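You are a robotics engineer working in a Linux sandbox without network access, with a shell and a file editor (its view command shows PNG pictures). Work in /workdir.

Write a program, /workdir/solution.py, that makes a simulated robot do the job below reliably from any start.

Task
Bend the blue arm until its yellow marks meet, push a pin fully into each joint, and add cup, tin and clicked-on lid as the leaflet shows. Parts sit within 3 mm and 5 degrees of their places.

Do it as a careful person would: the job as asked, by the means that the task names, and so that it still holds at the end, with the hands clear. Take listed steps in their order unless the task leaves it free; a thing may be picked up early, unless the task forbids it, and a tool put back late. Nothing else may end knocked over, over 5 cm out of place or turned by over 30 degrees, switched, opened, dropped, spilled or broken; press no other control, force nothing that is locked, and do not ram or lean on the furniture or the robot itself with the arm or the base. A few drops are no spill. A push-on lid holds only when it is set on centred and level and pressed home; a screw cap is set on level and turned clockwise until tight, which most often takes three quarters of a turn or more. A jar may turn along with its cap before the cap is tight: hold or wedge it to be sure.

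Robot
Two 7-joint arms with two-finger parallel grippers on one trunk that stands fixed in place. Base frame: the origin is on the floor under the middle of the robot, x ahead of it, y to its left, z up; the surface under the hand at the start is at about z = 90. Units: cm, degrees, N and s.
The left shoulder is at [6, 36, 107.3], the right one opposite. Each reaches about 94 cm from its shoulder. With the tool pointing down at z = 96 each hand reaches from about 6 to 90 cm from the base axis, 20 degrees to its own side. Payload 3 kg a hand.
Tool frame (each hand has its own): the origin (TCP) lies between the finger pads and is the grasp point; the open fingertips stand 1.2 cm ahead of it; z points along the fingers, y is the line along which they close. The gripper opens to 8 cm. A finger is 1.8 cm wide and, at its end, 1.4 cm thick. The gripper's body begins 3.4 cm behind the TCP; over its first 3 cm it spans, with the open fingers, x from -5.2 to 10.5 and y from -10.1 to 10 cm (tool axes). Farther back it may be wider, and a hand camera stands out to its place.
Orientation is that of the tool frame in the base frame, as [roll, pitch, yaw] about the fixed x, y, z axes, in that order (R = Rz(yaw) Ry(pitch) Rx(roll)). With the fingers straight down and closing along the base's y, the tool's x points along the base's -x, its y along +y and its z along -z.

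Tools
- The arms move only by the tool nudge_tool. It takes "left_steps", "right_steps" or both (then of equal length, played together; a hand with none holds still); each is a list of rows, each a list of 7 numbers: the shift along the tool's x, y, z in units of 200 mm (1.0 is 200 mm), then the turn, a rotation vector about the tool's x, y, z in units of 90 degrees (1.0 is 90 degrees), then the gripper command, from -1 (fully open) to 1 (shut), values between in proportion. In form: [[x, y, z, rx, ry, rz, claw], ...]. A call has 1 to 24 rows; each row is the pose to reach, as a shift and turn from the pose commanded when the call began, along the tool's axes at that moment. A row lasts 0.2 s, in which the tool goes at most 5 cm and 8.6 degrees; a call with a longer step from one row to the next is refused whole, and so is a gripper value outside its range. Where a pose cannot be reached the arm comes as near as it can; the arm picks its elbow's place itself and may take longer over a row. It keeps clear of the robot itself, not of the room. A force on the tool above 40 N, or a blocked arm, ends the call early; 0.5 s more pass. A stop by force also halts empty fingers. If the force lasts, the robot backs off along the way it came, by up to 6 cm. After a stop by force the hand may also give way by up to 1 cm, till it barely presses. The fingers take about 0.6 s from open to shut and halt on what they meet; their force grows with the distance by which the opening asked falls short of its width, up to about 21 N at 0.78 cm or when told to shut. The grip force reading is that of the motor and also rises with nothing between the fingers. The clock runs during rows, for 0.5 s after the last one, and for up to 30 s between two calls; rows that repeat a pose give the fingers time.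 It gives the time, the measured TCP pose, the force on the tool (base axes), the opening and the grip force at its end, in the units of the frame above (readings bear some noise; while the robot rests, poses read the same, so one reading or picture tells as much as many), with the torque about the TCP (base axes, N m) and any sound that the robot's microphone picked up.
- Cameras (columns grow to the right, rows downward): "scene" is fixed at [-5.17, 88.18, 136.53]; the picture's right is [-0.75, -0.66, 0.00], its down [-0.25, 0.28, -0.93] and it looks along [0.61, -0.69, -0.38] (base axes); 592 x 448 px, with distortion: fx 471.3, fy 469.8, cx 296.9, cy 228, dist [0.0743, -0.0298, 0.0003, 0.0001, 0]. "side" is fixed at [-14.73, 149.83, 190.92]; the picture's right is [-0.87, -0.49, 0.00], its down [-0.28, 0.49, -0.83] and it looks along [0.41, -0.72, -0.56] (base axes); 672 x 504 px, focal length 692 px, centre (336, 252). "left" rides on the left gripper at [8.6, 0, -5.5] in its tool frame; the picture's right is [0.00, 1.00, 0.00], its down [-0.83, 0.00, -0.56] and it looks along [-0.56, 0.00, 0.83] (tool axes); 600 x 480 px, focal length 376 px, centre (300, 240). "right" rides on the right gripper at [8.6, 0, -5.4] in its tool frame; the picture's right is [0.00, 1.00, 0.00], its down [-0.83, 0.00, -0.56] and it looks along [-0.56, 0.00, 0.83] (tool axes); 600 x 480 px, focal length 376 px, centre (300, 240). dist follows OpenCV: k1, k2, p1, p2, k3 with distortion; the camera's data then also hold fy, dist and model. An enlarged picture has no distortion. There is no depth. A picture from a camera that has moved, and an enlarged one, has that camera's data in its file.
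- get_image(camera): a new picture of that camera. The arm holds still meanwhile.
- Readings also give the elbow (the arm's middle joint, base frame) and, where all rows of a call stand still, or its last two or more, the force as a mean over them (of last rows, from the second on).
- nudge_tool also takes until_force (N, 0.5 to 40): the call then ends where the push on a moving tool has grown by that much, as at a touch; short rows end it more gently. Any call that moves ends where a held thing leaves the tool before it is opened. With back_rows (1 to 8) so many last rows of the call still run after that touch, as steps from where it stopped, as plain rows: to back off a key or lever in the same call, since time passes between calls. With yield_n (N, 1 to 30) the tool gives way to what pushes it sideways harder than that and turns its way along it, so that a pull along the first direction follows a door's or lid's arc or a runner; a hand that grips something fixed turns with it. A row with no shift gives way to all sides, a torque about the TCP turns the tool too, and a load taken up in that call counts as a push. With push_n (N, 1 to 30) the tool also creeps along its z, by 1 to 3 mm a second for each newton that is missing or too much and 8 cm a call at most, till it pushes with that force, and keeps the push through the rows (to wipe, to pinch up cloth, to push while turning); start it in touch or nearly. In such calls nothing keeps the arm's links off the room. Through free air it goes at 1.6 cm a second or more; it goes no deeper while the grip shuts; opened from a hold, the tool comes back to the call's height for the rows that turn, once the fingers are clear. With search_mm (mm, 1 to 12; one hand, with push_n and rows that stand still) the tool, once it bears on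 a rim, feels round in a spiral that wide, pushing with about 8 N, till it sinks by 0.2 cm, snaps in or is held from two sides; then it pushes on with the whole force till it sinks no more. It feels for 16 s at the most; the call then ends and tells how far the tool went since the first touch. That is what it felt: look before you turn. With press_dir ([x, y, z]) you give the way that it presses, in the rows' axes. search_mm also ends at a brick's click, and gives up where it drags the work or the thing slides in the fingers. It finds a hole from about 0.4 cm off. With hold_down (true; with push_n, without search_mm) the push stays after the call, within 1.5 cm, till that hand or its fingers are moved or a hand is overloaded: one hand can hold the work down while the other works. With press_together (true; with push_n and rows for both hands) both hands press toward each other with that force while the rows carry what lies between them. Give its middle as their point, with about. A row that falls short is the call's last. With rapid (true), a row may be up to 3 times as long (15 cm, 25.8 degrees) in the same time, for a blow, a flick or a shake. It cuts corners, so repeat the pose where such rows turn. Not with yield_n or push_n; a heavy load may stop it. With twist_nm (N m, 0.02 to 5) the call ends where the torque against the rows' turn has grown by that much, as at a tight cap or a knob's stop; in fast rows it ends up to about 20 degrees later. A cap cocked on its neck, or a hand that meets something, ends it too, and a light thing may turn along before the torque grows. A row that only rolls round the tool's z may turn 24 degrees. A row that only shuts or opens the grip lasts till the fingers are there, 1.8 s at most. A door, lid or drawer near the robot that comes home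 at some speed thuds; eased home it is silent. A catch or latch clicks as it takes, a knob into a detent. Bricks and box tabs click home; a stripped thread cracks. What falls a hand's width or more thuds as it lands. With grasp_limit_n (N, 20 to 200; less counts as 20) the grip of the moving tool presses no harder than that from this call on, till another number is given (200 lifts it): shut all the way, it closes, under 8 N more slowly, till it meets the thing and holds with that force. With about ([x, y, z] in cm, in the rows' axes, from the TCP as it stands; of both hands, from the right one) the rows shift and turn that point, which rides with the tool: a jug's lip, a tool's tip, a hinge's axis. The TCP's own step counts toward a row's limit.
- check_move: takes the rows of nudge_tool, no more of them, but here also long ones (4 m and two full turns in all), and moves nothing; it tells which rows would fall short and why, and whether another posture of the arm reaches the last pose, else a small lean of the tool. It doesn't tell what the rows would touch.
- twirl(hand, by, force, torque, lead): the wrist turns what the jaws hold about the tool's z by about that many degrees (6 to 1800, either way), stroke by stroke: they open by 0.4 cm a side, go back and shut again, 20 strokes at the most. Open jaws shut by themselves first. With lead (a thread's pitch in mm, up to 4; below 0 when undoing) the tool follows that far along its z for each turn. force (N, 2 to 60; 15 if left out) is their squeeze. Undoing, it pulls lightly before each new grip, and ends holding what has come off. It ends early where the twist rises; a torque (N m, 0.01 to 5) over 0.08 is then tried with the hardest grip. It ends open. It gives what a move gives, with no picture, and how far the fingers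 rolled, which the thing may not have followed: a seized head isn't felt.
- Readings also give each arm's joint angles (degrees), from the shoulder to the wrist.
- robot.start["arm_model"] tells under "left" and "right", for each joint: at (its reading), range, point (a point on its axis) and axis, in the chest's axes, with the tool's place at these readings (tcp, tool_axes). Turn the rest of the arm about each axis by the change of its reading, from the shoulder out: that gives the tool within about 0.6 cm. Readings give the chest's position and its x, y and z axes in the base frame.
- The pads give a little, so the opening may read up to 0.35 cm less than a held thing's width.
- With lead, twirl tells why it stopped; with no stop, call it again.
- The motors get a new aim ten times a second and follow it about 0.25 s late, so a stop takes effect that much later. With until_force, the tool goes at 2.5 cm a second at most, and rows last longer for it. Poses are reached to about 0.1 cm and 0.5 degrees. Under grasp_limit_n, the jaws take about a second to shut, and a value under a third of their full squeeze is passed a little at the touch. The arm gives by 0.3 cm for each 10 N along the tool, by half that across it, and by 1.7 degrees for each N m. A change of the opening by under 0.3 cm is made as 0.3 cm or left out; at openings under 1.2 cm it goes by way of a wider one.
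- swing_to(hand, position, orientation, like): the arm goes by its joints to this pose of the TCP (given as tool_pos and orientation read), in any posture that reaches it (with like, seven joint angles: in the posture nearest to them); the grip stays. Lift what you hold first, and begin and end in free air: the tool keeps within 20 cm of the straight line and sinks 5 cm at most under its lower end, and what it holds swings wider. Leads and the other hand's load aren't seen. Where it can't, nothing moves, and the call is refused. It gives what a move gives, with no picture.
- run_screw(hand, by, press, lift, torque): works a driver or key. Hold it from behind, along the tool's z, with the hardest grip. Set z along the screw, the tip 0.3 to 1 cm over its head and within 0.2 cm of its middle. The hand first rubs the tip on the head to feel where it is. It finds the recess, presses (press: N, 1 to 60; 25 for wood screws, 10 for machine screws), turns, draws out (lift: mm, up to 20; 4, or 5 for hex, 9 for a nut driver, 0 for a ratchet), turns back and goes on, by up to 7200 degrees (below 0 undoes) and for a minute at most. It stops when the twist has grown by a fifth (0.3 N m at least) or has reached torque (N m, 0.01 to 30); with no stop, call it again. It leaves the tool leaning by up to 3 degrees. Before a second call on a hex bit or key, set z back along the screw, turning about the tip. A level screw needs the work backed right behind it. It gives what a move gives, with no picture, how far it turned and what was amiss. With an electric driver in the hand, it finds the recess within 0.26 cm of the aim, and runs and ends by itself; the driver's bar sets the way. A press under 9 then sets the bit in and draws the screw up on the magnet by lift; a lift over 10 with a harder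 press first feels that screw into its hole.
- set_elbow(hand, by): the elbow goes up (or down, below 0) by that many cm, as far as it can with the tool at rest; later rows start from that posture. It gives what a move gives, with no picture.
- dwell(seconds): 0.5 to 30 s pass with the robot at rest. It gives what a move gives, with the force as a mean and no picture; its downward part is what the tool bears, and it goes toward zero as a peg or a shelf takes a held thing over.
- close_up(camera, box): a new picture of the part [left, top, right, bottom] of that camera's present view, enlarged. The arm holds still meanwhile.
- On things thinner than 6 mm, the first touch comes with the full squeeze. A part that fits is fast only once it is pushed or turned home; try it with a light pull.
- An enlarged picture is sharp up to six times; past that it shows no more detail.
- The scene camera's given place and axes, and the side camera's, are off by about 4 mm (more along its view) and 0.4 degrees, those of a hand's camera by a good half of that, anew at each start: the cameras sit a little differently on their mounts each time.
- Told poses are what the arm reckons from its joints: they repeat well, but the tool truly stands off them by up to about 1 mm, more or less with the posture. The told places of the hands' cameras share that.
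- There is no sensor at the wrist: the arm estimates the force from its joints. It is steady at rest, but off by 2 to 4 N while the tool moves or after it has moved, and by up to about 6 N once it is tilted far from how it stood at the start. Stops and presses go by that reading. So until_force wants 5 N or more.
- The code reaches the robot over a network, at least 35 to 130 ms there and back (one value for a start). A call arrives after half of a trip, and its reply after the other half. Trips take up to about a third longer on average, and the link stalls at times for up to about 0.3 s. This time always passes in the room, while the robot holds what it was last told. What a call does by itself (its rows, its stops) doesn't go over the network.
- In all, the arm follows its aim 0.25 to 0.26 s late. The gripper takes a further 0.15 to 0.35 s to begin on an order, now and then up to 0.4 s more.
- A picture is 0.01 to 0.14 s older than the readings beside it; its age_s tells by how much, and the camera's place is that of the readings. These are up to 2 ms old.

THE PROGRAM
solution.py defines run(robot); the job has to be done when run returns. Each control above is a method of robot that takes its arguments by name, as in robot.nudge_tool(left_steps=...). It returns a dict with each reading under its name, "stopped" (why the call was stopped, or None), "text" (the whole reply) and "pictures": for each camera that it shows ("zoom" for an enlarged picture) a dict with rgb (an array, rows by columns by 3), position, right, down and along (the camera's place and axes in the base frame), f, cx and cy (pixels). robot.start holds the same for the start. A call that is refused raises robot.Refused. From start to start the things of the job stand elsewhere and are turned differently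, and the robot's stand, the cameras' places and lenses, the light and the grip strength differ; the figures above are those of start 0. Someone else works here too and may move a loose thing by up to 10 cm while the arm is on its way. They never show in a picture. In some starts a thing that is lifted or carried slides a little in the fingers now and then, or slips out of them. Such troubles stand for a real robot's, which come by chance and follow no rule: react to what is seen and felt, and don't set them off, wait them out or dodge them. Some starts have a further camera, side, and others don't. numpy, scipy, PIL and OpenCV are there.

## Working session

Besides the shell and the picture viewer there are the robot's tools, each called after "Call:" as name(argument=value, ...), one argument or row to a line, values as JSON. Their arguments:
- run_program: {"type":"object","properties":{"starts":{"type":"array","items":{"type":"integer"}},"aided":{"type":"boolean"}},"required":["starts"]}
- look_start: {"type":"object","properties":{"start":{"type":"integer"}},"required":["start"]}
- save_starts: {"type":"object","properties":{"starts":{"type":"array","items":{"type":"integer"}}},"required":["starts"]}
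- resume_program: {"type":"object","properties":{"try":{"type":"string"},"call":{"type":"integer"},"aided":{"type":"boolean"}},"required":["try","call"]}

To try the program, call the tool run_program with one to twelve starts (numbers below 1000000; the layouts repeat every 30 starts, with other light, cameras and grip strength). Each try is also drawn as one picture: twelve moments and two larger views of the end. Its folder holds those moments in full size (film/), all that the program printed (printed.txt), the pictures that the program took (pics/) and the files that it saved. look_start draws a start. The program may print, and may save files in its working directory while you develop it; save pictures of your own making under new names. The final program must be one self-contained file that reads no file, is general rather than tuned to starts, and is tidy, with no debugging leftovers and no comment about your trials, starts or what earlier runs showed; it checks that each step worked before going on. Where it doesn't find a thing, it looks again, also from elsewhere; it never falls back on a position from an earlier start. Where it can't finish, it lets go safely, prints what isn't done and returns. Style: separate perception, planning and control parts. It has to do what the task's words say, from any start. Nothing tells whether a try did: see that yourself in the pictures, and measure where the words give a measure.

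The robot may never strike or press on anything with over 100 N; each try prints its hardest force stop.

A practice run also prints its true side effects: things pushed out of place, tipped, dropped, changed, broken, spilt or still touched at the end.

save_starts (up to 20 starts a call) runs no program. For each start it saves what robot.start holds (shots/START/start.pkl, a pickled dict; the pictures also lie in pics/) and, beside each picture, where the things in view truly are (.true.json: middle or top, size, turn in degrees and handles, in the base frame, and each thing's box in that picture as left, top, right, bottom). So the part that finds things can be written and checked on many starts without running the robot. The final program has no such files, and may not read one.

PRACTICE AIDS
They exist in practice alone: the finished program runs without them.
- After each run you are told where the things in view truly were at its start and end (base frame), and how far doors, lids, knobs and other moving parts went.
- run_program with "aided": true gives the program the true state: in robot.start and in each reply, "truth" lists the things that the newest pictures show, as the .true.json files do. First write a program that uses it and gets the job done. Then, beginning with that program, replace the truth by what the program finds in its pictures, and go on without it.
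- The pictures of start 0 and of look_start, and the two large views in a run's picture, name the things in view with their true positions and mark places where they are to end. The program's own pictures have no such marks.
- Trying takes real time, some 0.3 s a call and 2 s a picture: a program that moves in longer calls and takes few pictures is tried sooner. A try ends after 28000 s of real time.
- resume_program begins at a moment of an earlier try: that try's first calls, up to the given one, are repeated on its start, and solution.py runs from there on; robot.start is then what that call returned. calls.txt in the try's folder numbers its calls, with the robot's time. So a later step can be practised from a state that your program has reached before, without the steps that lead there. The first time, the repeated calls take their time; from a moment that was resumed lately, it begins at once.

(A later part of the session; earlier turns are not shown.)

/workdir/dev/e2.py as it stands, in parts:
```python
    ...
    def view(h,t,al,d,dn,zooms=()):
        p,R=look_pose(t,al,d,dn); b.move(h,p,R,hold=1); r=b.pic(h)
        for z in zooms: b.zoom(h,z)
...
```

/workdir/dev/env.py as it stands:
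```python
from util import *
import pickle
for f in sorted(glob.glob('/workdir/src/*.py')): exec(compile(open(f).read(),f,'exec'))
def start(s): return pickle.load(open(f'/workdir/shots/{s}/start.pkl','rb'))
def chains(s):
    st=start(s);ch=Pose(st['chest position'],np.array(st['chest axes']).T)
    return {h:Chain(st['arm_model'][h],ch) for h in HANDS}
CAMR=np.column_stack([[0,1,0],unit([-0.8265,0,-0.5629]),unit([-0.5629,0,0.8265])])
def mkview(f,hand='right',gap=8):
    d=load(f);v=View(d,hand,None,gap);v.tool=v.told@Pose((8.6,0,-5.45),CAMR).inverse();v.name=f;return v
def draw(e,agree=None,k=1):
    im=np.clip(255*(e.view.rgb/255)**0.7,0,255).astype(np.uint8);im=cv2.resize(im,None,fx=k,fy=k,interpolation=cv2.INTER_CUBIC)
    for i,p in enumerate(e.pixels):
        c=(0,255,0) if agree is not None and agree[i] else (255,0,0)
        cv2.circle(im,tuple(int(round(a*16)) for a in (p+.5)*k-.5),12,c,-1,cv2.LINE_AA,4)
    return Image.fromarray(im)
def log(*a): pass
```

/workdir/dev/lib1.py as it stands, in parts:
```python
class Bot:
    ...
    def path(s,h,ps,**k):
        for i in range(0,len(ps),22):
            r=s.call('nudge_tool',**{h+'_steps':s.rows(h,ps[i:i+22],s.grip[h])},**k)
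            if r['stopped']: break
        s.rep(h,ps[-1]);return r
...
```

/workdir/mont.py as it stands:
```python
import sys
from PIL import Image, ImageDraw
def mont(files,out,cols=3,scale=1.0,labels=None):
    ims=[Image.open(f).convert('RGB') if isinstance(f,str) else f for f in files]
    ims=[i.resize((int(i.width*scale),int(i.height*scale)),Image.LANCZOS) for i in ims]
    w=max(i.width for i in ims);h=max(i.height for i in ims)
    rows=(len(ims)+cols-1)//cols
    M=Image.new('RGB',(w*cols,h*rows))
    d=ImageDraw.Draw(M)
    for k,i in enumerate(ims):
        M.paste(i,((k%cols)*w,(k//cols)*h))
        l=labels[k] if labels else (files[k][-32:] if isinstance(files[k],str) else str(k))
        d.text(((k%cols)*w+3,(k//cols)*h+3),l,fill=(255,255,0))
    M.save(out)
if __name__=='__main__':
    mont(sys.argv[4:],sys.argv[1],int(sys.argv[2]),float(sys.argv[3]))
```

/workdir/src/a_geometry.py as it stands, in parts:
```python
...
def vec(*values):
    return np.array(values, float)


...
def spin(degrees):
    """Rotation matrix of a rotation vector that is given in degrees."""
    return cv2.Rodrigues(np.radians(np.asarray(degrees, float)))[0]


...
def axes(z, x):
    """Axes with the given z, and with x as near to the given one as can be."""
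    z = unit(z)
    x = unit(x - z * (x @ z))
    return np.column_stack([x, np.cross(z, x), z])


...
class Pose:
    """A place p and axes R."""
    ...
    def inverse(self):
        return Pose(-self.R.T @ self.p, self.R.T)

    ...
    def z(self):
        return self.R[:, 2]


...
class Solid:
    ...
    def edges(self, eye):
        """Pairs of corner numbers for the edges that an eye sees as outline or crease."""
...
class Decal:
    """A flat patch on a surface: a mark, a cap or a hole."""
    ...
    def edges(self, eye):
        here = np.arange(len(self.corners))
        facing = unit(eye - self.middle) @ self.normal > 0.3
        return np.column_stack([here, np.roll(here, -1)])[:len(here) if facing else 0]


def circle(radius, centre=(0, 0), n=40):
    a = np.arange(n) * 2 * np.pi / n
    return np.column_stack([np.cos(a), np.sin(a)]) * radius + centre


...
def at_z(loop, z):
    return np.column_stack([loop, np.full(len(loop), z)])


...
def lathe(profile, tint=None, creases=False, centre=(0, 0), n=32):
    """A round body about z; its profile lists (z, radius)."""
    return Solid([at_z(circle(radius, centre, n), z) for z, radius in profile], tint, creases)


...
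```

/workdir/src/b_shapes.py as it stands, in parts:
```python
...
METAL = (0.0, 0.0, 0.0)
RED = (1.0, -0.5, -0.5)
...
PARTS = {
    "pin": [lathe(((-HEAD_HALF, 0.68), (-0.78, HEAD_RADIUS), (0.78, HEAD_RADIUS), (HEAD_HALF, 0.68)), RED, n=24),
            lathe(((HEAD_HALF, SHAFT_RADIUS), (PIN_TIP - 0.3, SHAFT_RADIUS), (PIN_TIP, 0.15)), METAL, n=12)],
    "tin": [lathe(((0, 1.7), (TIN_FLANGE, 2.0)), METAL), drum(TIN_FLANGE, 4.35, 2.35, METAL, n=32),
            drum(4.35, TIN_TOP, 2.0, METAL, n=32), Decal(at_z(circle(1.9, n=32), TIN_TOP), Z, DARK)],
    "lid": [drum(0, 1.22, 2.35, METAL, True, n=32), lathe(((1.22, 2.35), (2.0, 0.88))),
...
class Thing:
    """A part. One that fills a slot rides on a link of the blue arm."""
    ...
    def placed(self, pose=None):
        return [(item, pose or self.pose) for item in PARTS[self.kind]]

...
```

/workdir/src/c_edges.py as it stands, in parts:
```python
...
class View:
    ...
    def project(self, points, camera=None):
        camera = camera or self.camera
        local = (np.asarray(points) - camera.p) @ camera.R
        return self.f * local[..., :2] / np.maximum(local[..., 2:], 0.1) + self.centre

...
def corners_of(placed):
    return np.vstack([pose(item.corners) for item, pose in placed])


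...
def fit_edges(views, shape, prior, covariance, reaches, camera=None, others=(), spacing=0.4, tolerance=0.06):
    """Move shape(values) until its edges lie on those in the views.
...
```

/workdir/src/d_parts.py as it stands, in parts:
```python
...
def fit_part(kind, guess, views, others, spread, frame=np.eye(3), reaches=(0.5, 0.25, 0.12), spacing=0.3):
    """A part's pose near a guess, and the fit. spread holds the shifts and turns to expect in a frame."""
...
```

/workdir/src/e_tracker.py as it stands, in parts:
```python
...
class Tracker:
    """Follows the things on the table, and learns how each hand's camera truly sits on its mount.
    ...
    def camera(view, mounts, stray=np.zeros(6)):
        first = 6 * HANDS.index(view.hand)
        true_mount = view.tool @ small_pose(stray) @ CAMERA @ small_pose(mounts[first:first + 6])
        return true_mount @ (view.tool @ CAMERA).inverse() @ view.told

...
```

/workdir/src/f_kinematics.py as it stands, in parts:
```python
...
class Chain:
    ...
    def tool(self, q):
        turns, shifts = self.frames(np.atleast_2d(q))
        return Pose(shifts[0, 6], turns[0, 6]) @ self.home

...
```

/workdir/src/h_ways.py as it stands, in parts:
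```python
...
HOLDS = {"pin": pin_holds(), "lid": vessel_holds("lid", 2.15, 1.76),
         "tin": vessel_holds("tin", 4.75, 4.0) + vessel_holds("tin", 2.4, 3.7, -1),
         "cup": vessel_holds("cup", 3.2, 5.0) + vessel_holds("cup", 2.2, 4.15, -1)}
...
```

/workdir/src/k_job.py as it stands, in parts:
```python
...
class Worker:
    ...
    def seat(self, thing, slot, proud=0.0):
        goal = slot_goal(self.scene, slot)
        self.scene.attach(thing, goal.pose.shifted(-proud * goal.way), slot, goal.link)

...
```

View /tmp/m.png

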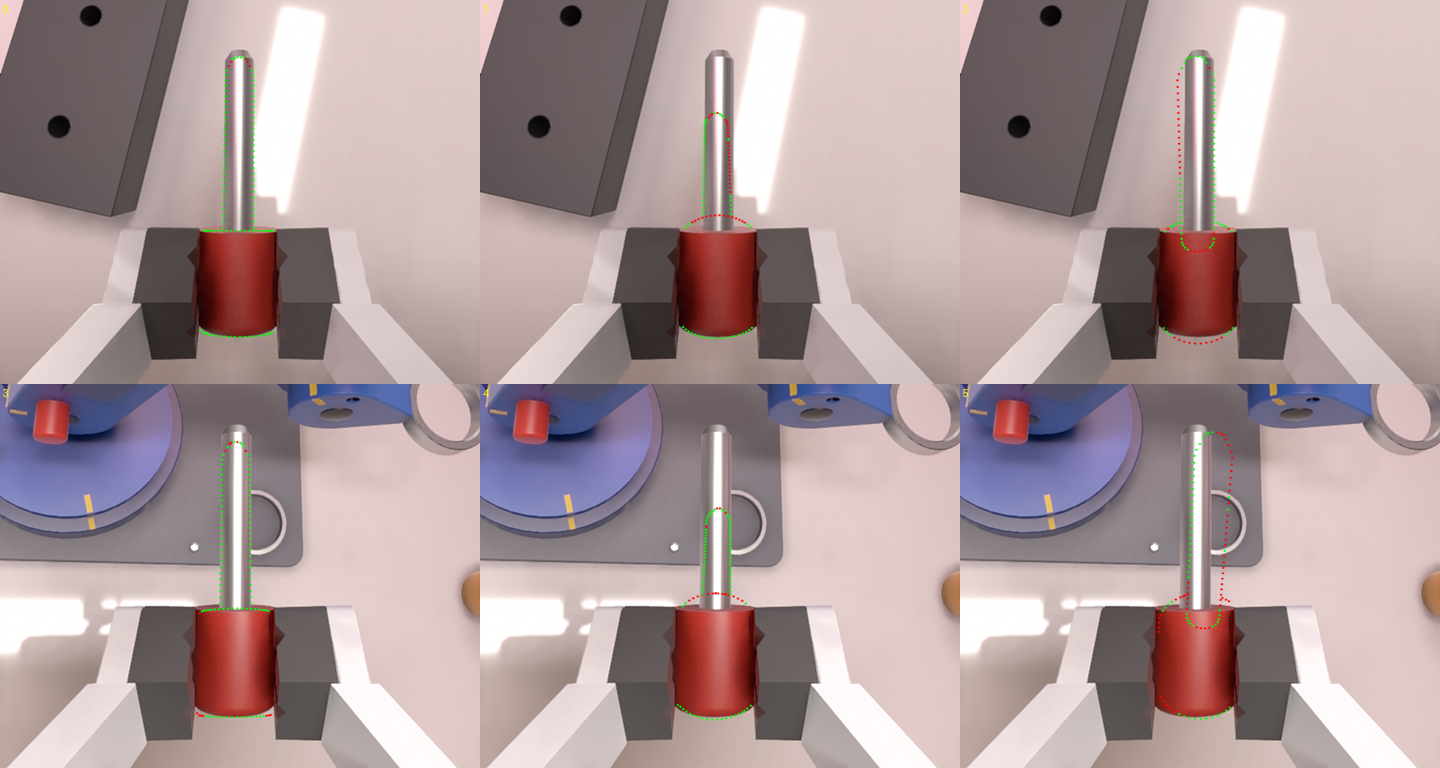

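```bash
cd /workdir; ls runs | tr '\n' ' '; echo; for d in runs/0[23]*; do if [ -f $d/log.txt ]; then echo -n "$d:$(grep -c '  held' $d/log.txt):$(ls $d/pics | grep -c zoom.png) "; fi; done; echo; cat dev/util.py; ls runs/030_start37/pics | sed -n 30,50p; grep -n "log(" src/k_job.py | cut -c1-220
```

```text
002_start1 003_start1 004_start1 005_start1 006_start1 007_start1 008_start1 009_start1 010_start0 010_start1 010_start10 010_start11 010_start2 010_start3 010_start4 010_start5 010_start6 010_start7 010_start8 010_start9 011_start0 012_start1 012_start10 012_start11 012_start2 012_start3 012_start4 012_start5 012_start6 012_start7 012_start8 012_start9 013_start1 014_start1 015_start1 016_start1 017_start1 018_start1 019_start1 020_start1 021_start1 022_start1 023_start0 023_start5 023_start6 023_start7 024_start6 025_start3 026_start3 027_start3 028_start0 028_start5 028_start6 028_start7 029_start30 029_start32 029_start33 029_start34 029_start38 029_start39 029_start40 029_start41 030_start30 030_start31 030_start33 030_start35 030_start36 030_start37 031_start37 032_start37 033_start37 034_start37 035_start30 036_start12 036_start13 036_start14 036_start15 036_start16 036_start17 
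runs/021_start1:35:35 runs/022_start1:0:0 runs/023_start0:18:18 runs/023_start5:10:10 runs/023_start6:9:9 runs/023_start7:10:10 runs/024_start6:0:2 runs/028_start0:12:12 runs/028_start5:28:28 runs/028_start6:24:24 runs/028_start7:24:24 runs/029_start30:30:30 runs/029_start32:24:24 runs/029_start33:15:15 runs/029_start34:24:24 runs/029_start38:24:24 runs/029_start39:24:24 runs/029_start40:24:24 runs/029_start41:24:24 runs/030_start30:29:29 runs/030_start31:21:21 runs/030_start33:29:29 runs/030_start35:30:30 runs/030_start36:24:24 runs/030_start37:21:21 runs/031_start37:0:0 runs/032_start37:7:7 runs/033_start37:9:9 runs/034_start37:2:2 
import json,numpy as np,cv2,glob,os,sys
from PIL import Image
sys.path.insert(0,'/workdir')
from mont import mont
def load(f):
    f=f[:-4] if f.endswith('.png') else f
    d=json.load(open(f+'.json'))
    for k in ('position','right','down','along','dist'):
        if k in d: d[k]=np.array(d[k],float)
    d['rgb']=np.array(Image.open(f+'.png').convert('RGB'))
    return d
058_right.png
074_right.json
074_right.png
078_right.json
078_right.png
092_right.json
092_right.png
095_right.json
095_right.png
098_right.json
098_right.png
103_right.json
103_right.png
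104_zoom.json
104_zoom.png
108_right.json
108_right.png
109_zoom.json
109_zoom.png
111_right.json
111_right.png
34:        log("  from", hand.name, (hand.aim @ CAMERA).p, hand.joints, way.cost)
43:        log("  look", view.shows_arm, self.scene.arm, " ".join("%d" % min(9, 10 * q) if n > 12 else "-" for n, q in zip(*self.tracker.last.parts)), self.tracker.last.count, [(t.kind, t.pose.p) for t in self.scene.thin
62:        log("survey", self.scene.arm, self.tracker.mounts, [(t.kind, t.pose.p) for t in self.scene.things], [(k, p.p, azimuth(p.R[:, 0])) for k, (_, p) in self.scene.furniture.items()])
84:        log("  rider", thing.slot, proud, self.tracker.last.quality, self.tracker.last.count)
109:        log("bend", joint, hand.name, hand.joints, way.cost, grip.link)
124:            log("  turned", turned, hand.force, (hand.aim.inverse() @ hand.pose).p)
135:        log("  seen", thing.sure, thing.pose.p, thing.pose.z)
143:        log("pick", thing.kind, thing.pose.p, hand.name, hand.joints, way.cost, hold.seat.z, hold.width, way.choice)
154:            log("  grip", hand.gap, hand.force)
171:        log("shove", thing.kind, thing.pose.p, hand.name, hand.joints, way.cost, way.choice, way.steps[0].gap, poses[2].z)
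181:        log("  shoved", "-", hand.pose.p - poses[2].p, hand.force)
209:        log("  held", self.tracker.last.quality, self.tracker.last.count, pose and ((view.tool.inverse() @ pose).p, (view.tool.inverse() @ pose).z), "true", truth(self.mover.readings, thing, view.tool))
220:        log("place", thing.kind, hand.joints, way.cost, way.choice, way.goal.pose.p)
257:        log("  in", "-", short(), hand.force, goal.pose.p)
261:            log("  felt", short(), hand.pose.p - inside.p, hand.force)
277:            log("  pressed", stopped, short, hand.force)
289:        log("repress", goal.slot, hand.name, way.choice, standing_proud(self.scene, goal.slot))
309:            log("  lid", hand.pose.p, hand.force, hand.heard)
470:                log("SETBACK", setback)
```

```bash
cd /workdir/dev; cat > ihdata.py <<'EOF'
from env import *
import re
def nums(s): return np.array([float(x) for x in re.findall(r'-?\d+\.?\d*',s)])
def cases(runs):
    out=[]
    for d in runs:
        L=open(d+'/log.txt').read().splitlines()
        zs=sorted(glob.glob(d+'/pics/*_zoom.png'),key=lambda f:int(os.path.basename(f).split('_')[0]))
        if len(zs)!=sum(l.startswith('  held') for l in L): continue
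        k=0;mounts=None;pick=None
        for l in L:
            if l.startswith('survey'):
                mounts=nums(re.findall(r'\[([^\]]*)\]',l)[1]);arm=nums(re.findall(r'\[([^\]]*)\]',l)[0])
            if l.startswith('pick'):
                b=re.findall(r'\[([^\]]*)\]',l);w=l.split()
                kind=w[1];hand='left' if ' left ' in l else 'right';z=nums(b[2]);width=float(l.split(']')[3].split()[0])
                hold=min([h for h in HOLDS[kind] if abs(h.width-width)<.02],key=lambda h:np.linalg.norm(h.seat.z-z)) if any(abs(h.width-width)<.02 for h in HOLDS[kind]) else None
                pick=dict(kind=kind,hand=hand,hold=hold,looks=[],run=d,mounts=mounts,arm=arm);out.append(pick)
            if l.startswith('  grip'): pick['gap']=float(l.split()[1])
            if l.startswith('  held'):
                t=l.split('true')[1]
                tr=nums(t)[:5] if 'None' not in t else None
                if pick: pick['looks'].append((zs[k],tr,l))
                k+=1
    return [p for p in out if p['looks'] and p['hold']]
RUNS=sorted(glob.glob('/workdir/runs/028_*')+glob.glob('/workdir/runs/029_*')+glob.glob('/workdir/runs/030_*')+glob.glob('/workdir/runs/03[234]_*'))
if __name__=='__main__':
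    for p in cases(RUNS):
        if p['kind']!='pin' or p['hold'].width!=1.6: continue
        h=p['hold'];nom=h.seat(Z*1.8);ax=h.seat.z;nrm=np.cross(ax,Y)
        print(p['run'][-11:],'%4.0f'%math.degrees(math.atan2(ax[2],ax[0])),' | '.join('%5.2f %5.2f %5.2f'%((t[:3]-nom)@ax,(t[:3]-nom)[1],(t[:3]-nom)@nrm) if t is not None else 'none' for _,t,_ in p['looks']))
EOF
python3 ihdata.py
```

```text
/028_start0 -180 -0.15 -0.02  0.01 | -0.14 -0.02  0.06 | -0.18  0.03  0.04
/028_start0  165 -0.13 -0.04 -0.03 | -0.05 -0.01 -0.01 | -0.03  0.03 -0.03
/028_start0 -180 -0.11  0.02 -0.03 |  0.05  0.00  0.06 | -0.03 -0.02  0.01
/028_start5  -15  0.05  0.01 -0.01 |  0.05 -0.08  0.06 |  0.11 -0.06 -0.02
/028_start5  165 -0.21  0.02  0.05 | -0.23  0.03  0.07 | -0.20 -0.02  0.05
/028_start5   15 -0.02 -0.01  0.03 | -0.05  0.03 -0.05 | -0.05  0.06  0.02
/028_start5 -180  0.05  0.01 -0.08 |  0.02  0.00 -0.03 | -0.02  0.07 -0.05
/028_start5  165 -0.15  0.05  0.03
/028_start5  165 -0.11 -0.07 -0.03 |  0.01 -0.01 -0.06 |  0.09 -0.06 -0.08
/028_start6  165 -0.20 -0.03 -0.06 | -0.17  0.05 -0.09 | -0.17 -0.02 -0.07
/028_start6  165 -0.08  0.06 -0.02 | -0.12 -0.15 -0.06 | -0.11 -0.10 -0.03
/028_start6 -180 -0.10  0.05  0.02 | -0.13 -0.05 -0.02 | -0.17 -0.04  0.02
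/028_start6   15  0.08 -0.06 -0.02 |  0.10 -0.02  0.04 |  0.03 -0.03 -0.05
/028_start7  165 -0.18 -0.01  0.03 | -0.21 -0.00  0.05 | -0.16 -0.02  0.02
/028_start7  165 -0.19 -0.02  0.01 | -0.27 -0.02 -0.01 | -0.20 -0.03  0.01
/028_start7    0 -0.03 -0.09 -0.00 | -0.04  0.01 -0.13 | -0.08  0.04 -0.00
/028_start7    0 -0.01 -0.04 -0.00 | -0.01 -0.02 -0.03 | -0.06 -0.00 -0.04
/028_start7  165 -0.21  0.04 -0.06 | -0.25 -0.02 -0.00 | -0.14 -0.04 -0.01
029_start30  165 -0.07  0.04 -0.05 | -0.13  0.10 -0.10 | -0.15 -0.04 -0.08 | -0.13  0.05 -0.29 | -0.16  0.01 -0.27 | -0.28  0.03 -0.30 | -0.25 -0.02 -0.40
029_start30 -180  0.10  0.01  0.03 |  0.08 -0.01 -0.02 |  0.07 -0.04 -0.01
029_start30 -180 -3.38  0.01  0.04 | -3.51  0.02  0.03 | -3.50  0.04  0.04
029_start30   30  0.04  0.10  0.01 |  0.08  0.01  0.08 |  0.08  0.02  0.01
029_start32  165 -0.20 -0.04  0.00 | -0.15 -0.05  0.08 | -0.18 -0.02  0.01
029_start32  165 -0.17 -0.00 -0.01 | -0.09 -0.03  0.04 | -0.07  0.06  0.12
029_start32    0 -0.03 -0.04 -0.05 | -0.04 -0.04 -0.01 | -0.08  0.06 -0.07
029_start32  165 -0.17  0.02  0.02 | -0.17  0.00  0.02 | -0.17  0.01 -0.00
029_start33  165 -0.19 -0.06 -0.01 | -0.11 -0.01  0.10 | -0.10 -0.04  0.04
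029_start33  165 -0.09  0.08  0.09 | -0.09  0.05  0.08 | -0.05  0.01 -0.01
029_start33 -180 -0.13  0.01  0.03 | -0.07 -0.06  0.00 | -0.08  0.03 -0.05
029_start33  165 -0.12 -0.05  0.00 | -0.08 -0.02 -0.02 | -0.11 -0.03  0.01
029_start34  165 -0.04  0.02  0.04 | -0.02  0.03 -0.00 | -0.03 -0.03  0.06
029_start34  165  0.06  0.00  0.01 |  0.02 -0.00 -0.08 |  0.03 -0.00 -0.03
029_start34    0 -0.07 -0.04 -0.00 | -0.06  0.09  0.01 | -0.14 -0.00  0.08
029_start34  165 -0.08 -0.04  0.00 | -0.03 -0.01  0.10 | -0.05  0.02  0.07
029_start38  165  0.10  0.00 -0.12 | -0.00 -0.01  0.03 |  0.02  0.02 -0.06
029_start38  165 -0.08 -0.03 -0.04 | -0.15  0.08 -0.02 | -0.13  0.04  0.06
029_start38 -180 -0.10 -0.05 -0.03 | -0.14 -0.00 -0.02 | -0.03  0.04  0.04
029_start38  165  0.08  0.05 -0.03 | -0.05  0.11  0.01 |  0.05  0.02 -0.04
029_start39  165 -0.03 -0.03 -0.01 | -0.10 -0.03  0.07 | -0.03 -0.02  0.05
029_start39   30  0.09  0.02  0.01 |  0.09  0.05  0.00 |  0.06  0.05  0.03
029_start39  165 -0.08  0.04  0.04 | -0.03 -0.05  0.09 | -0.05 -0.04  0.04
029_start39  165 -0.18 -0.05  0.05 | -0.12 -0.07  0.16 | -0.09  0.03  0.10
029_start40  165 -0.15  0.11 -0.01 | -0.16  0.00  0.05 | -0.12 -0.02  0.09
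029_start40   15 -0.07 -0.02 -0.05 | -0.04 -0.05 -0.06 |  0.02 -0.02 -0.08
029_start40 -180  0.18 -0.04 -0.02 |  0.03 -0.02 -0.05 |  0.09  0.05 -0.07
029_start40  165 -0.12  0.12  0.07 | -0.07  0.09 -0.07 | -0.08  0.04  0.01
029_start41  165 -0.12  0.01  0.08 | -0.10 -0.00 -0.00 | -0.05  0.04  0.07
029_start41  165 -0.25 -0.02  0.06 | -0.18 -0.01  0.09 | -0.22  0.01  0.11
029_start41 -180 -0.20 -0.01 -0.02 | -0.18 -0.05  0.01 | -0.19  0.01 -0.02
029_start41  165 -0.15 -0.07  0.00 | -0.18 -0.01 -0.05 | -0.19 -0.04  0.04
030_start30  165 -0.11  0.07 -0.05 | -0.11  0.03 -0.08 | -0.18 -0.00 -0.10 | -0.12  0.04 -0.17 | -0.14  0.00 -0.10
030_start30    0 -0.08  0.06  0.06 | -0.01  0.02 -0.15 |  0.04  0.06 -0.06
030_start30 -180 -0.03 -0.01  0.09 | -0.01 -0.06  0.01 | -0.01  0.02  0.05
030_start30   30  0.02 -0.02  0.04 | -0.03  0.04 -0.06 |  0.02 -0.00 -0.04
030_start31  165 -0.14 -0.03 -0.02 | -0.08 -0.02  0.05 | -0.12  0.03  0.07
030_start31  165  0.03  0.00 -0.02 | -0.02  0.02  0.04 | -0.03 -0.02  0.03
030_start31 -180 -0.02 -0.06  0.08 | -0.01  0.03  0.09 | -0.01  0.01  0.01
030_start31   15 -0.01 -0.01  0.08 | -0.03  0.04  0.05 | -0.03  0.03  0.03
030_start33  165 -0.09 -0.03 -0.01 | -0.07  0.05 -0.05 | -0.09 -0.03 -0.08 | -0.28 -0.02 -0.76 | -0.30  0.01 -0.81
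030_start33 -180 -0.16  0.00  0.02 | -0.13 -0.00  0.01 | -0.11 -0.00  0.02
030_start33   30 -0.18  0.01 -0.02 | -0.15  0.17  0.04 | -0.10  0.14 -0.00
030_start33 -180 -0.13 -0.07  0.05 | -0.12  0.02  0.12 | -0.12 -0.01  0.05
030_start33   15  0.07 -0.11  0.07 | -0.07  0.12  0.03 | -0.08  0.05 -0.03
030_start35  -15 -0.03 -0.02 -0.09 | -0.00  0.08 -0.03 | -0.02  0.03 -0.05
030_start35  165 -0.08  0.03 -0.02 | -0.04  0.00  0.01 | -0.09  0.02 -0.02
030_start35   15 -0.05  0.05 -0.00 |  0.00 -0.04 -0.00 | -0.05  0.04  0.08
030_start35 -180 -0.12  0.05 -0.02 | -0.15  0.01 -0.03 | -0.12  0.02  0.03
030_start35    0  0.08  0.05 -0.28 |  0.01 -0.01 -0.32 |  0.05  0.04 -0.32
030_start35   15  0.03  0.09  0.00 |  0.09 -0.03  0.01 |  0.04 -0.02 -0.00
030_start36  165 -0.04  0.05  0.00 |  0.06 -0.09  0.14 |  0.04 -0.03  0.15
030_start36  165 -0.25 -0.00  0.05 | -0.14  0.12  0.10 | -0.17  0.03  0.08
030_start36 -180  0.00 -0.06 -0.01 | -0.03 -0.03  0.06 |  0.07 -0.04 -0.02
030_start36 -165 -0.15 -0.04  0.16 | -0.17 -0.02  0.11 | -0.04  0.05  0.09
030_start36  165 -0.10  0.07 -0.03 | -0.13 -0.11  0.03 | -0.09 -0.10 -0.01
030_start37  165 -0.09  0.04 -0.03 | -0.01 -0.04 -0.03 |  0.00 -0.03  0.00
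030_start37  165 -0.00  0.03  0.03 | -0.03 -0.00 -0.02 |  0.00  0.04  0.01
030_start37    0  0.07 -0.00 -0.03 |  0.06  0.05 -0.00 |  0.03 -0.02 -0.00
030_start37 -180  0.00 -0.00  0.00 |  0.04  0.05 -0.05 |  0.02  0.05 -0.07
```

```bash
cd /workdir/dev; cat > ih2.py <<'EOF'
from ihdata import *
ims=[];lab=[]
for p in cases(RUNS):
    if p['kind']!='pin' or p['hold'].width!=1.6: continue
    ax=p['hold'].seat.z;a=round(math.degrees(math.atan2(ax[2],ax[0])))
    if a in (30,15,0,-15) and sum(l.startswith(str(a)) for l in lab)<2:
        f=p['looks'][0][0];im=Image.open(f).convert('RGB');ims.append(im.crop((200,0,400,480)).resize((300,720),Image.LANCZOS));lab.append(f'{a} '+f[-26:])
mont(ims,'/tmp/m.png',4,1.0,labels=lab)
EOF
python3 ih2.py
```

```text
(no output)
```

View /tmp/m.png

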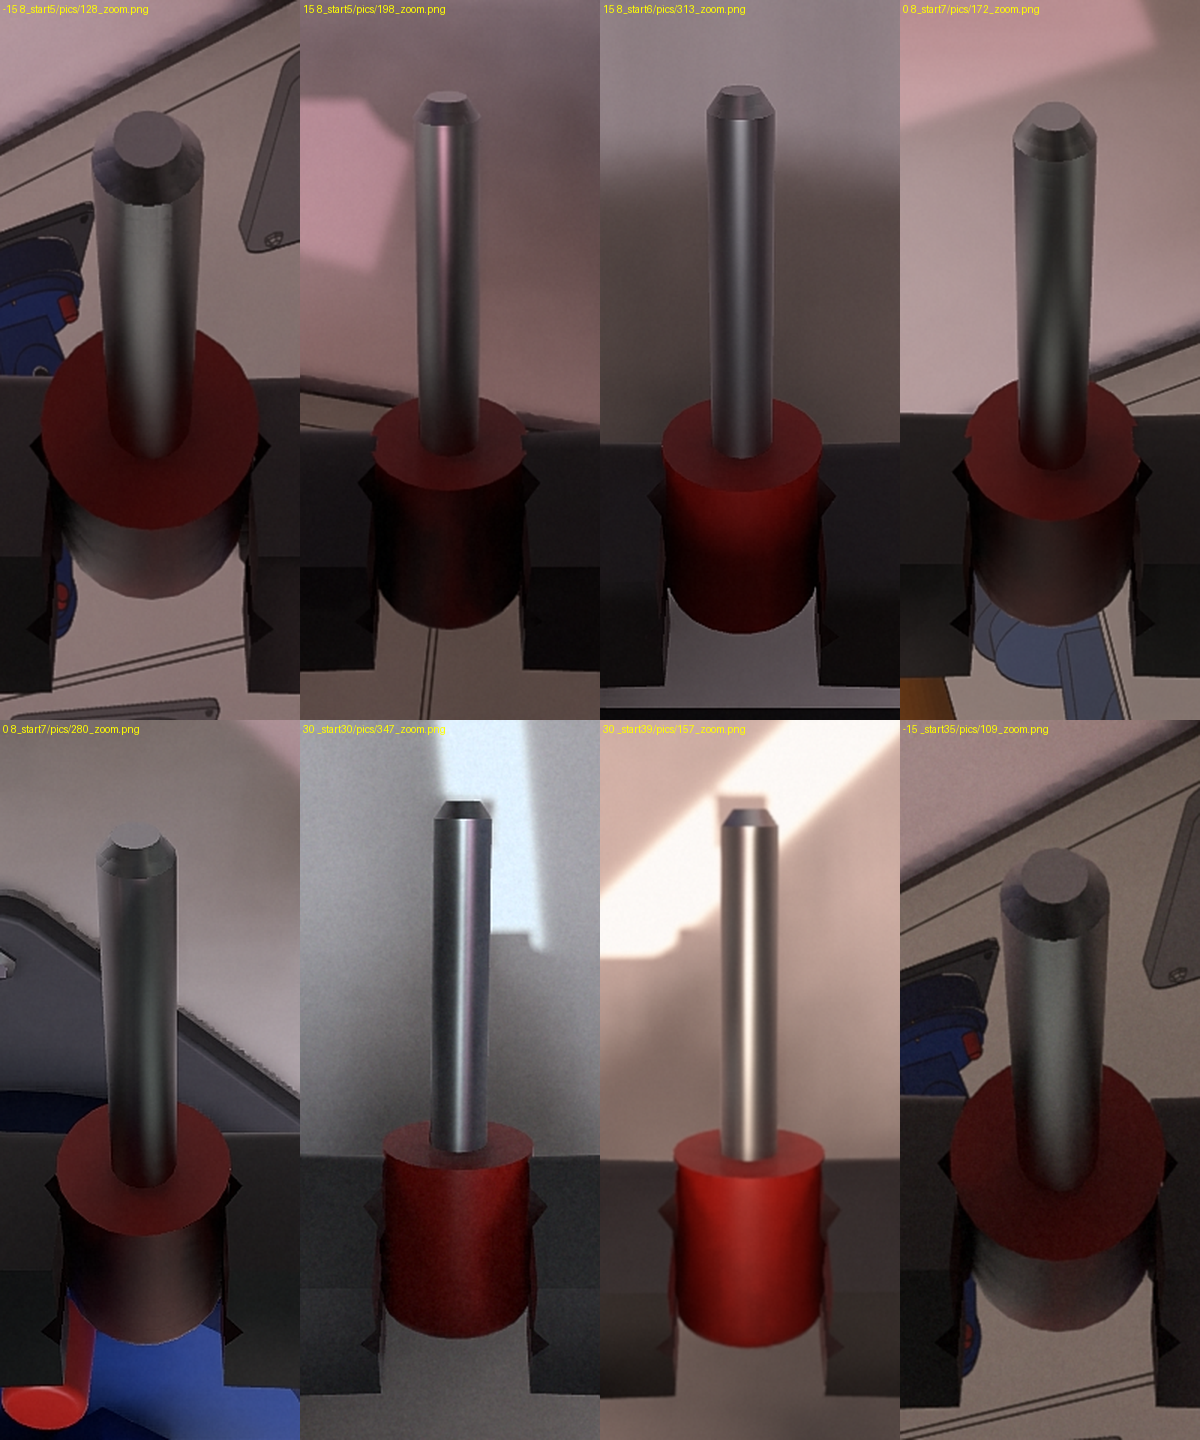

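```bash
cd /workdir/dev; cat > ih3.py <<'EOF'
from ihdata import *
def view_of(p,f):
    v=mkview(f,p['hand'],p.get('gap',1.5));v.camera=Tracker.camera(v,p['mounts']);return v
if __name__=='__main__':
  res=[]
  for p in cases(RUNS):
    if p['kind']!='pin' or p['hold'].width!=1.6: continue
    h=p['hold'];ax=h.seat.z;a=round(math.degrees(math.atan2(ax[2],ax[0])))
    f,t,_=p['looks'][0]
    if np.linalg.norm(t[:3]-h.seat(Z*1.8))>.27: continue
    v=view_of(p,f);base=v.tool@h.seat
    def shape(x):
        pose=base@Pose(x[:3],spin(x[3:6]))
        r,rear,fil,sr,tip,ch,tr=x[6:]
        return [(lathe(((rear,r-fil),(rear+.3*fil,r-.3*fil),(rear+fil,r),(.9,r)),RED,n=24),pose),(lathe(((.9,sr),(tip-ch,sr),(tip,tr)),METAL,True,n=16),pose)]
    prior=vec(0,0,0,0,0,0,.8,-.9,.15,.3,4.5,.2,.18)
    fit=fit_edges([v],shape,prior,np.diag(np.square((.07,.07,.2,.7,.7,.1,.03,.08,.08,.03,.1,.1,.05))),(.25,.15,.1,.06,.05),spacing=.06,tolerance=.03)
    res.append((a,fit.quality,*fit.values))
  res=np.array(res);np.set_printoptions(linewidth=200,suppress=True,precision=3)
  for a in np.unique(res[:,0]):
    r=res[res[:,0]==a];print(a,len(r),np.median(r[:,1:],0))
EOF
python3 ih3.py
```

```text
-180.0 16 [ 1.    -0.012 -0.01  -0.063 -0.052  0.15  -0.     0.792 -0.889  0.153  0.297  4.525  0.175  0.18 ]
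-165.0 1 [ 1.     0.002 -0.033 -0.023  0.223  0.014 -0.     0.804 -0.902  0.151  0.314  4.5    0.2    0.18 ]
-15.0 2 [ 0.933  0.027  0.02  -0.085 -0.087  0.015  0.     0.801 -0.904  0.146  0.303  4.499  0.192  0.185]
0.0 6 [ 0.953 -0.005 -0.004 -0.013 -0.037  0.077 -0.     0.8   -0.887  0.161  0.3    4.491  0.187  0.183]
15.0 7 [ 0.917 -0.004  0.017 -0.007 -0.032  0.031  0.     0.801 -0.877  0.166  0.288  4.499  0.185  0.164]
30.0 4 [ 0.994 -0.008  0.022  0.083 -0.16   0.069 -0.     0.8   -0.886  0.161  0.291  4.501  0.175  0.178]
165.0 40 [ 0.992 -0.018  0.006 -0.085 -0.094  0.223 -0.     0.796 -0.911  0.14   0.303  4.515  0.185  0.18 ]
```

```bash
cd /workdir/dev; cat > ih4.py <<'EOF'
import env
from ih3 import *
import time
G=env.__dict__
def shapes(creases,rim):
    s=[lathe(((-.9,.65),(-.855,.755),(-.75,.8),(.9,.8)),RED,n=24),lathe(((.9,.3),(4.32,.3),(4.5,.18)),METAL,creases,n=12)]
    if rim: s.append(Decal(at_z(circle(.8,n=24),.9),Z,METAL))
    return s
OLD=PARTS['pin']
def length(fit,pose):
    e=fit.edges[0];c=corners_of(Thing('pin',pose).placed());px=e.view.project(c)
    seg=np.linalg.norm(px[e.ends[:,0]]-px[e.ends[:,1]],axis=1);L=np.linalg.norm(c[e.ends[:,0]]-c[e.ends[:,1]],axis=1)
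    _,inv,cnt=np.unique(e.ends,axis=0,return_inverse=True,return_counts=True)
    w=seg/np.ceil(L/np.where(e.owner<2,.12,.06))*e.depth/e.view.f
    return (w*fit.agree[0]).sum(),w.sum()
def candidates(v,prior,slips,spread,reaches):
    pivot=prior.p;sight=Pose(pivot,axes(pivot-v.camera.p,v.tool.R[:,1]));out=[]
    for shift,turn in slips:
        g=sight@Pose(Y*shift,spin(X*turn))@sight.inverse()@prior
        pose,fit=fit_part('pin',g,[v],[],spread,sight.R,reaches,.12)
        out.append((pose,fit,*length(fit,pose)))
    return out
def items():
    out=[]
    for p in cases(RUNS):
        if p['kind']!='pin' or p['hold'].width!=1.6: continue
        h=p['hold'];nrm=np.cross(h.seat.z,Y)
        for f,t,_ in p['looks'][:2]:
            if np.linalg.norm(t[:3]-h.seat(Z*1.8))<.3 and abs((t[:3]-h.seat(Z*1.8))@nrm)<.13: out.append((p,f,h.seat))
    B='/workdir/runs/036_start14/pics/'
    h=[h for h in HOLDS['pin'] if h.width==1.6 and abs(h.seat.z[0]-.707)<.01 and h.seat.z[2]>0][0]
    for n in (194,199): out.append((dict(hand='left',mounts=vec(.15,.08,.15,-.03,.05,.02,0,0,0,0,0,0)),B+f'{n}_zoom.png',h.seat))
    return out
def ang(z): return math.degrees(math.atan2(z[2],z[0]))
def err(seat,q):
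    nrm=np.cross(seat.z,Y);d=q(Z*4.5)-seat(Z*4.5)
    return (ang(q.z)-ang(seat.z)+180)%360-180,d@nrm,d[1]
if __name__=='__main__':
    I=items();np.set_printoptions(linewidth=200,suppress=True,precision=2)
    for name,sh in (('old',OLD),('outline',shapes(False,False)),('crease',shapes(True,False)),('rim',shapes(True,True))):
      PARTS['pin']=sh
      for reaches in ((.5,.25,.12,.08),(.2,.12,.08,.06)):
        R=[]
        for p,f,seat in I:
            v=view_of(p,f);(pose,fit,a,b),=candidates(v,v.tool@seat,[(0,0)],(.05,.4,.003,8,1,1),reaches)
            R.append((round(ang(seat.z))%360,*err(seat,v.tool.inverse()@pose),fit.quality))
        R=np.array(R)
        print(name,reaches[0],' | '.join('%d n%d %.1f/%.1f %.2f/%.2f q%.2f'%(a,len(r),np.sqrt((r[:,1]**2).mean()),abs(r[:,1]).max(),np.sqrt((r[:,2]**2).mean()),abs(r[:,2]).max(),r[:,4].min()) for a in np.unique(R[:,0]) for r in [R[R[:,0]==a]]),flush=True)
EOF
time python3 ih4.py
```

```text
old 0.5 0 n10 1.4/4.1 0.09/0.24 q0.93 | 15 n14 2.0/5.6 0.14/0.36 q0.85 | 30 n8 1.8/2.5 0.11/0.14 q0.53 | 45 n2 4.9/5.2 0.39/0.42 q0.95 | 165 n77 1.2/4.5 0.09/0.35 q0.68 | 180 n32 1.4/2.6 0.09/0.21 q0.87 | 195 n1 2.5/2.5 0.19/0.19 q0.78 | 345 n4 4.3/7.2 0.12/0.18 q0.82
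old 0.2 0 n10 1.8/5.4 0.11/0.31 q0.88 | 15 n14 1.2/2.4 0.10/0.14 q0.82 | 30 n8 1.8/2.3 0.10/0.15 q0.97 | 45 n2 5.7/6.5 0.45/0.52 q0.95 | 165 n77 0.9/2.2 0.07/0.21 q0.91 | 180 n32 1.3/2.6 0.09/0.21 q0.87 | 195 n1 1.7/1.7 0.11/0.11 q0.76 | 345 n4 0.8/1.2 0.10/0.16 q0.96
outline 0.5 0 n10 0.7/1.5 0.07/0.12 q0.94 | 15 n14 1.8/2.8 0.14/0.26 q0.90 | 30 n8 0.9/1.8 0.09/0.12 q0.54 | 45 n2 5.0/6.5 0.41/0.52 q0.95 | 165 n77 1.1/5.0 0.08/0.37 q0.57 | 180 n32 0.8/1.7 0.06/0.13 q0.92 | 195 n1 0.3/0.3 0.01/0.01 q1.00 | 345 n4 2.8/5.1 0.13/0.21 q0.80
outline 0.2 0 n10 0.7/1.5 0.07/0.12 q0.93 | 15 n14 1.6/2.7 0.12/0.19 q0.86 | 30 n8 0.6/1.1 0.06/0.12 q0.96 | 45 n2 5.0/6.3 0.40/0.51 q0.95 | 165 n77 0.7/1.9 0.06/0.17 q0.95 | 180 n32 0.8/1.7 0.06/0.13 q0.93 | 195 n1 0.1/0.1 0.02/0.02 q1.00 | 345 n4 1.1/1.6 0.14/0.21 q0.97
crease 0.5 0 n10 0.6/1.0 0.07/0.12 q0.93 | 15 n14 1.2/2.5 0.10/0.16 q0.89 | 30 n8 4.6/12.6 0.38/1.02 q0.52 | 45 n2 4.0/5.7 0.32/0.46 q0.88 | 165 n77 1.1/5.0 0.08/0.37 q0.57 | 180 n32 0.8/1.7 0.06/0.13 q0.92 | 195 n1 0.3/0.3 0.01/0.01 q1.00 | 345 n4 2.4/4.3 0.13/0.22 q0.78
crease 0.2 0 n10 0.6/1.0 0.07/0.12 q0.93 | 15 n14 1.2/2.5 0.10/0.16 q0.91 | 30 n8 0.5/1.1 0.06/0.12 q0.97 | 45 n2 0.3/0.3 0.04/0.04 q0.99 | 165 n77 0.7/1.9 0.06/0.17 q0.95 | 180 n32 0.8/1.7 0.06/0.13 q0.93 | 195 n1 0.1/0.1 0.02/0.02 q1.00 | 345 n4 1.7/2.6 0.13/0.21 q0.85
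rim 0.5 0 n10 0.6/1.0 0.07/0.11 q0.95 | 15 n14 0.7/1.1 0.06/0.13 q0.93 | 30 n8 1.4/3.8 0.08/0.19 q0.70 | 45 n2 4.0/5.7 0.32/0.46 q0.88 | 165 n77 1.1/5.0 0.08/0.37 q0.57 | 180 n32 0.8/1.7 0.06/0.13 q0.92 | 195 n1 0.3/0.3 0.01/0.01 q1.00 | 345 n4 1.2/1.6 0.13/0.22 q0.85
rim 0.2 0 n10 0.6/1.0 0.07/0.11 q0.96 | 15 n14 0.7/1.2 0.06/0.13 q0.93 | 30 n8 0.5/0.7 0.04/0.06 q0.98 | 45 n2 0.3/0.3 0.04/0.04 q0.99 | 165 n77 0.7/1.9 0.06/0.17 q0.95 | 180 n32 0.8/1.7 0.06/0.13 q0.93 | 195 n1 0.1/0.1 0.02/0.02 q1.00 | 345 n4 1.1/1.6 0.14/0.22 q0.97
real	1m0.114s
user	0m59.038s
sys	0m1.248s
```

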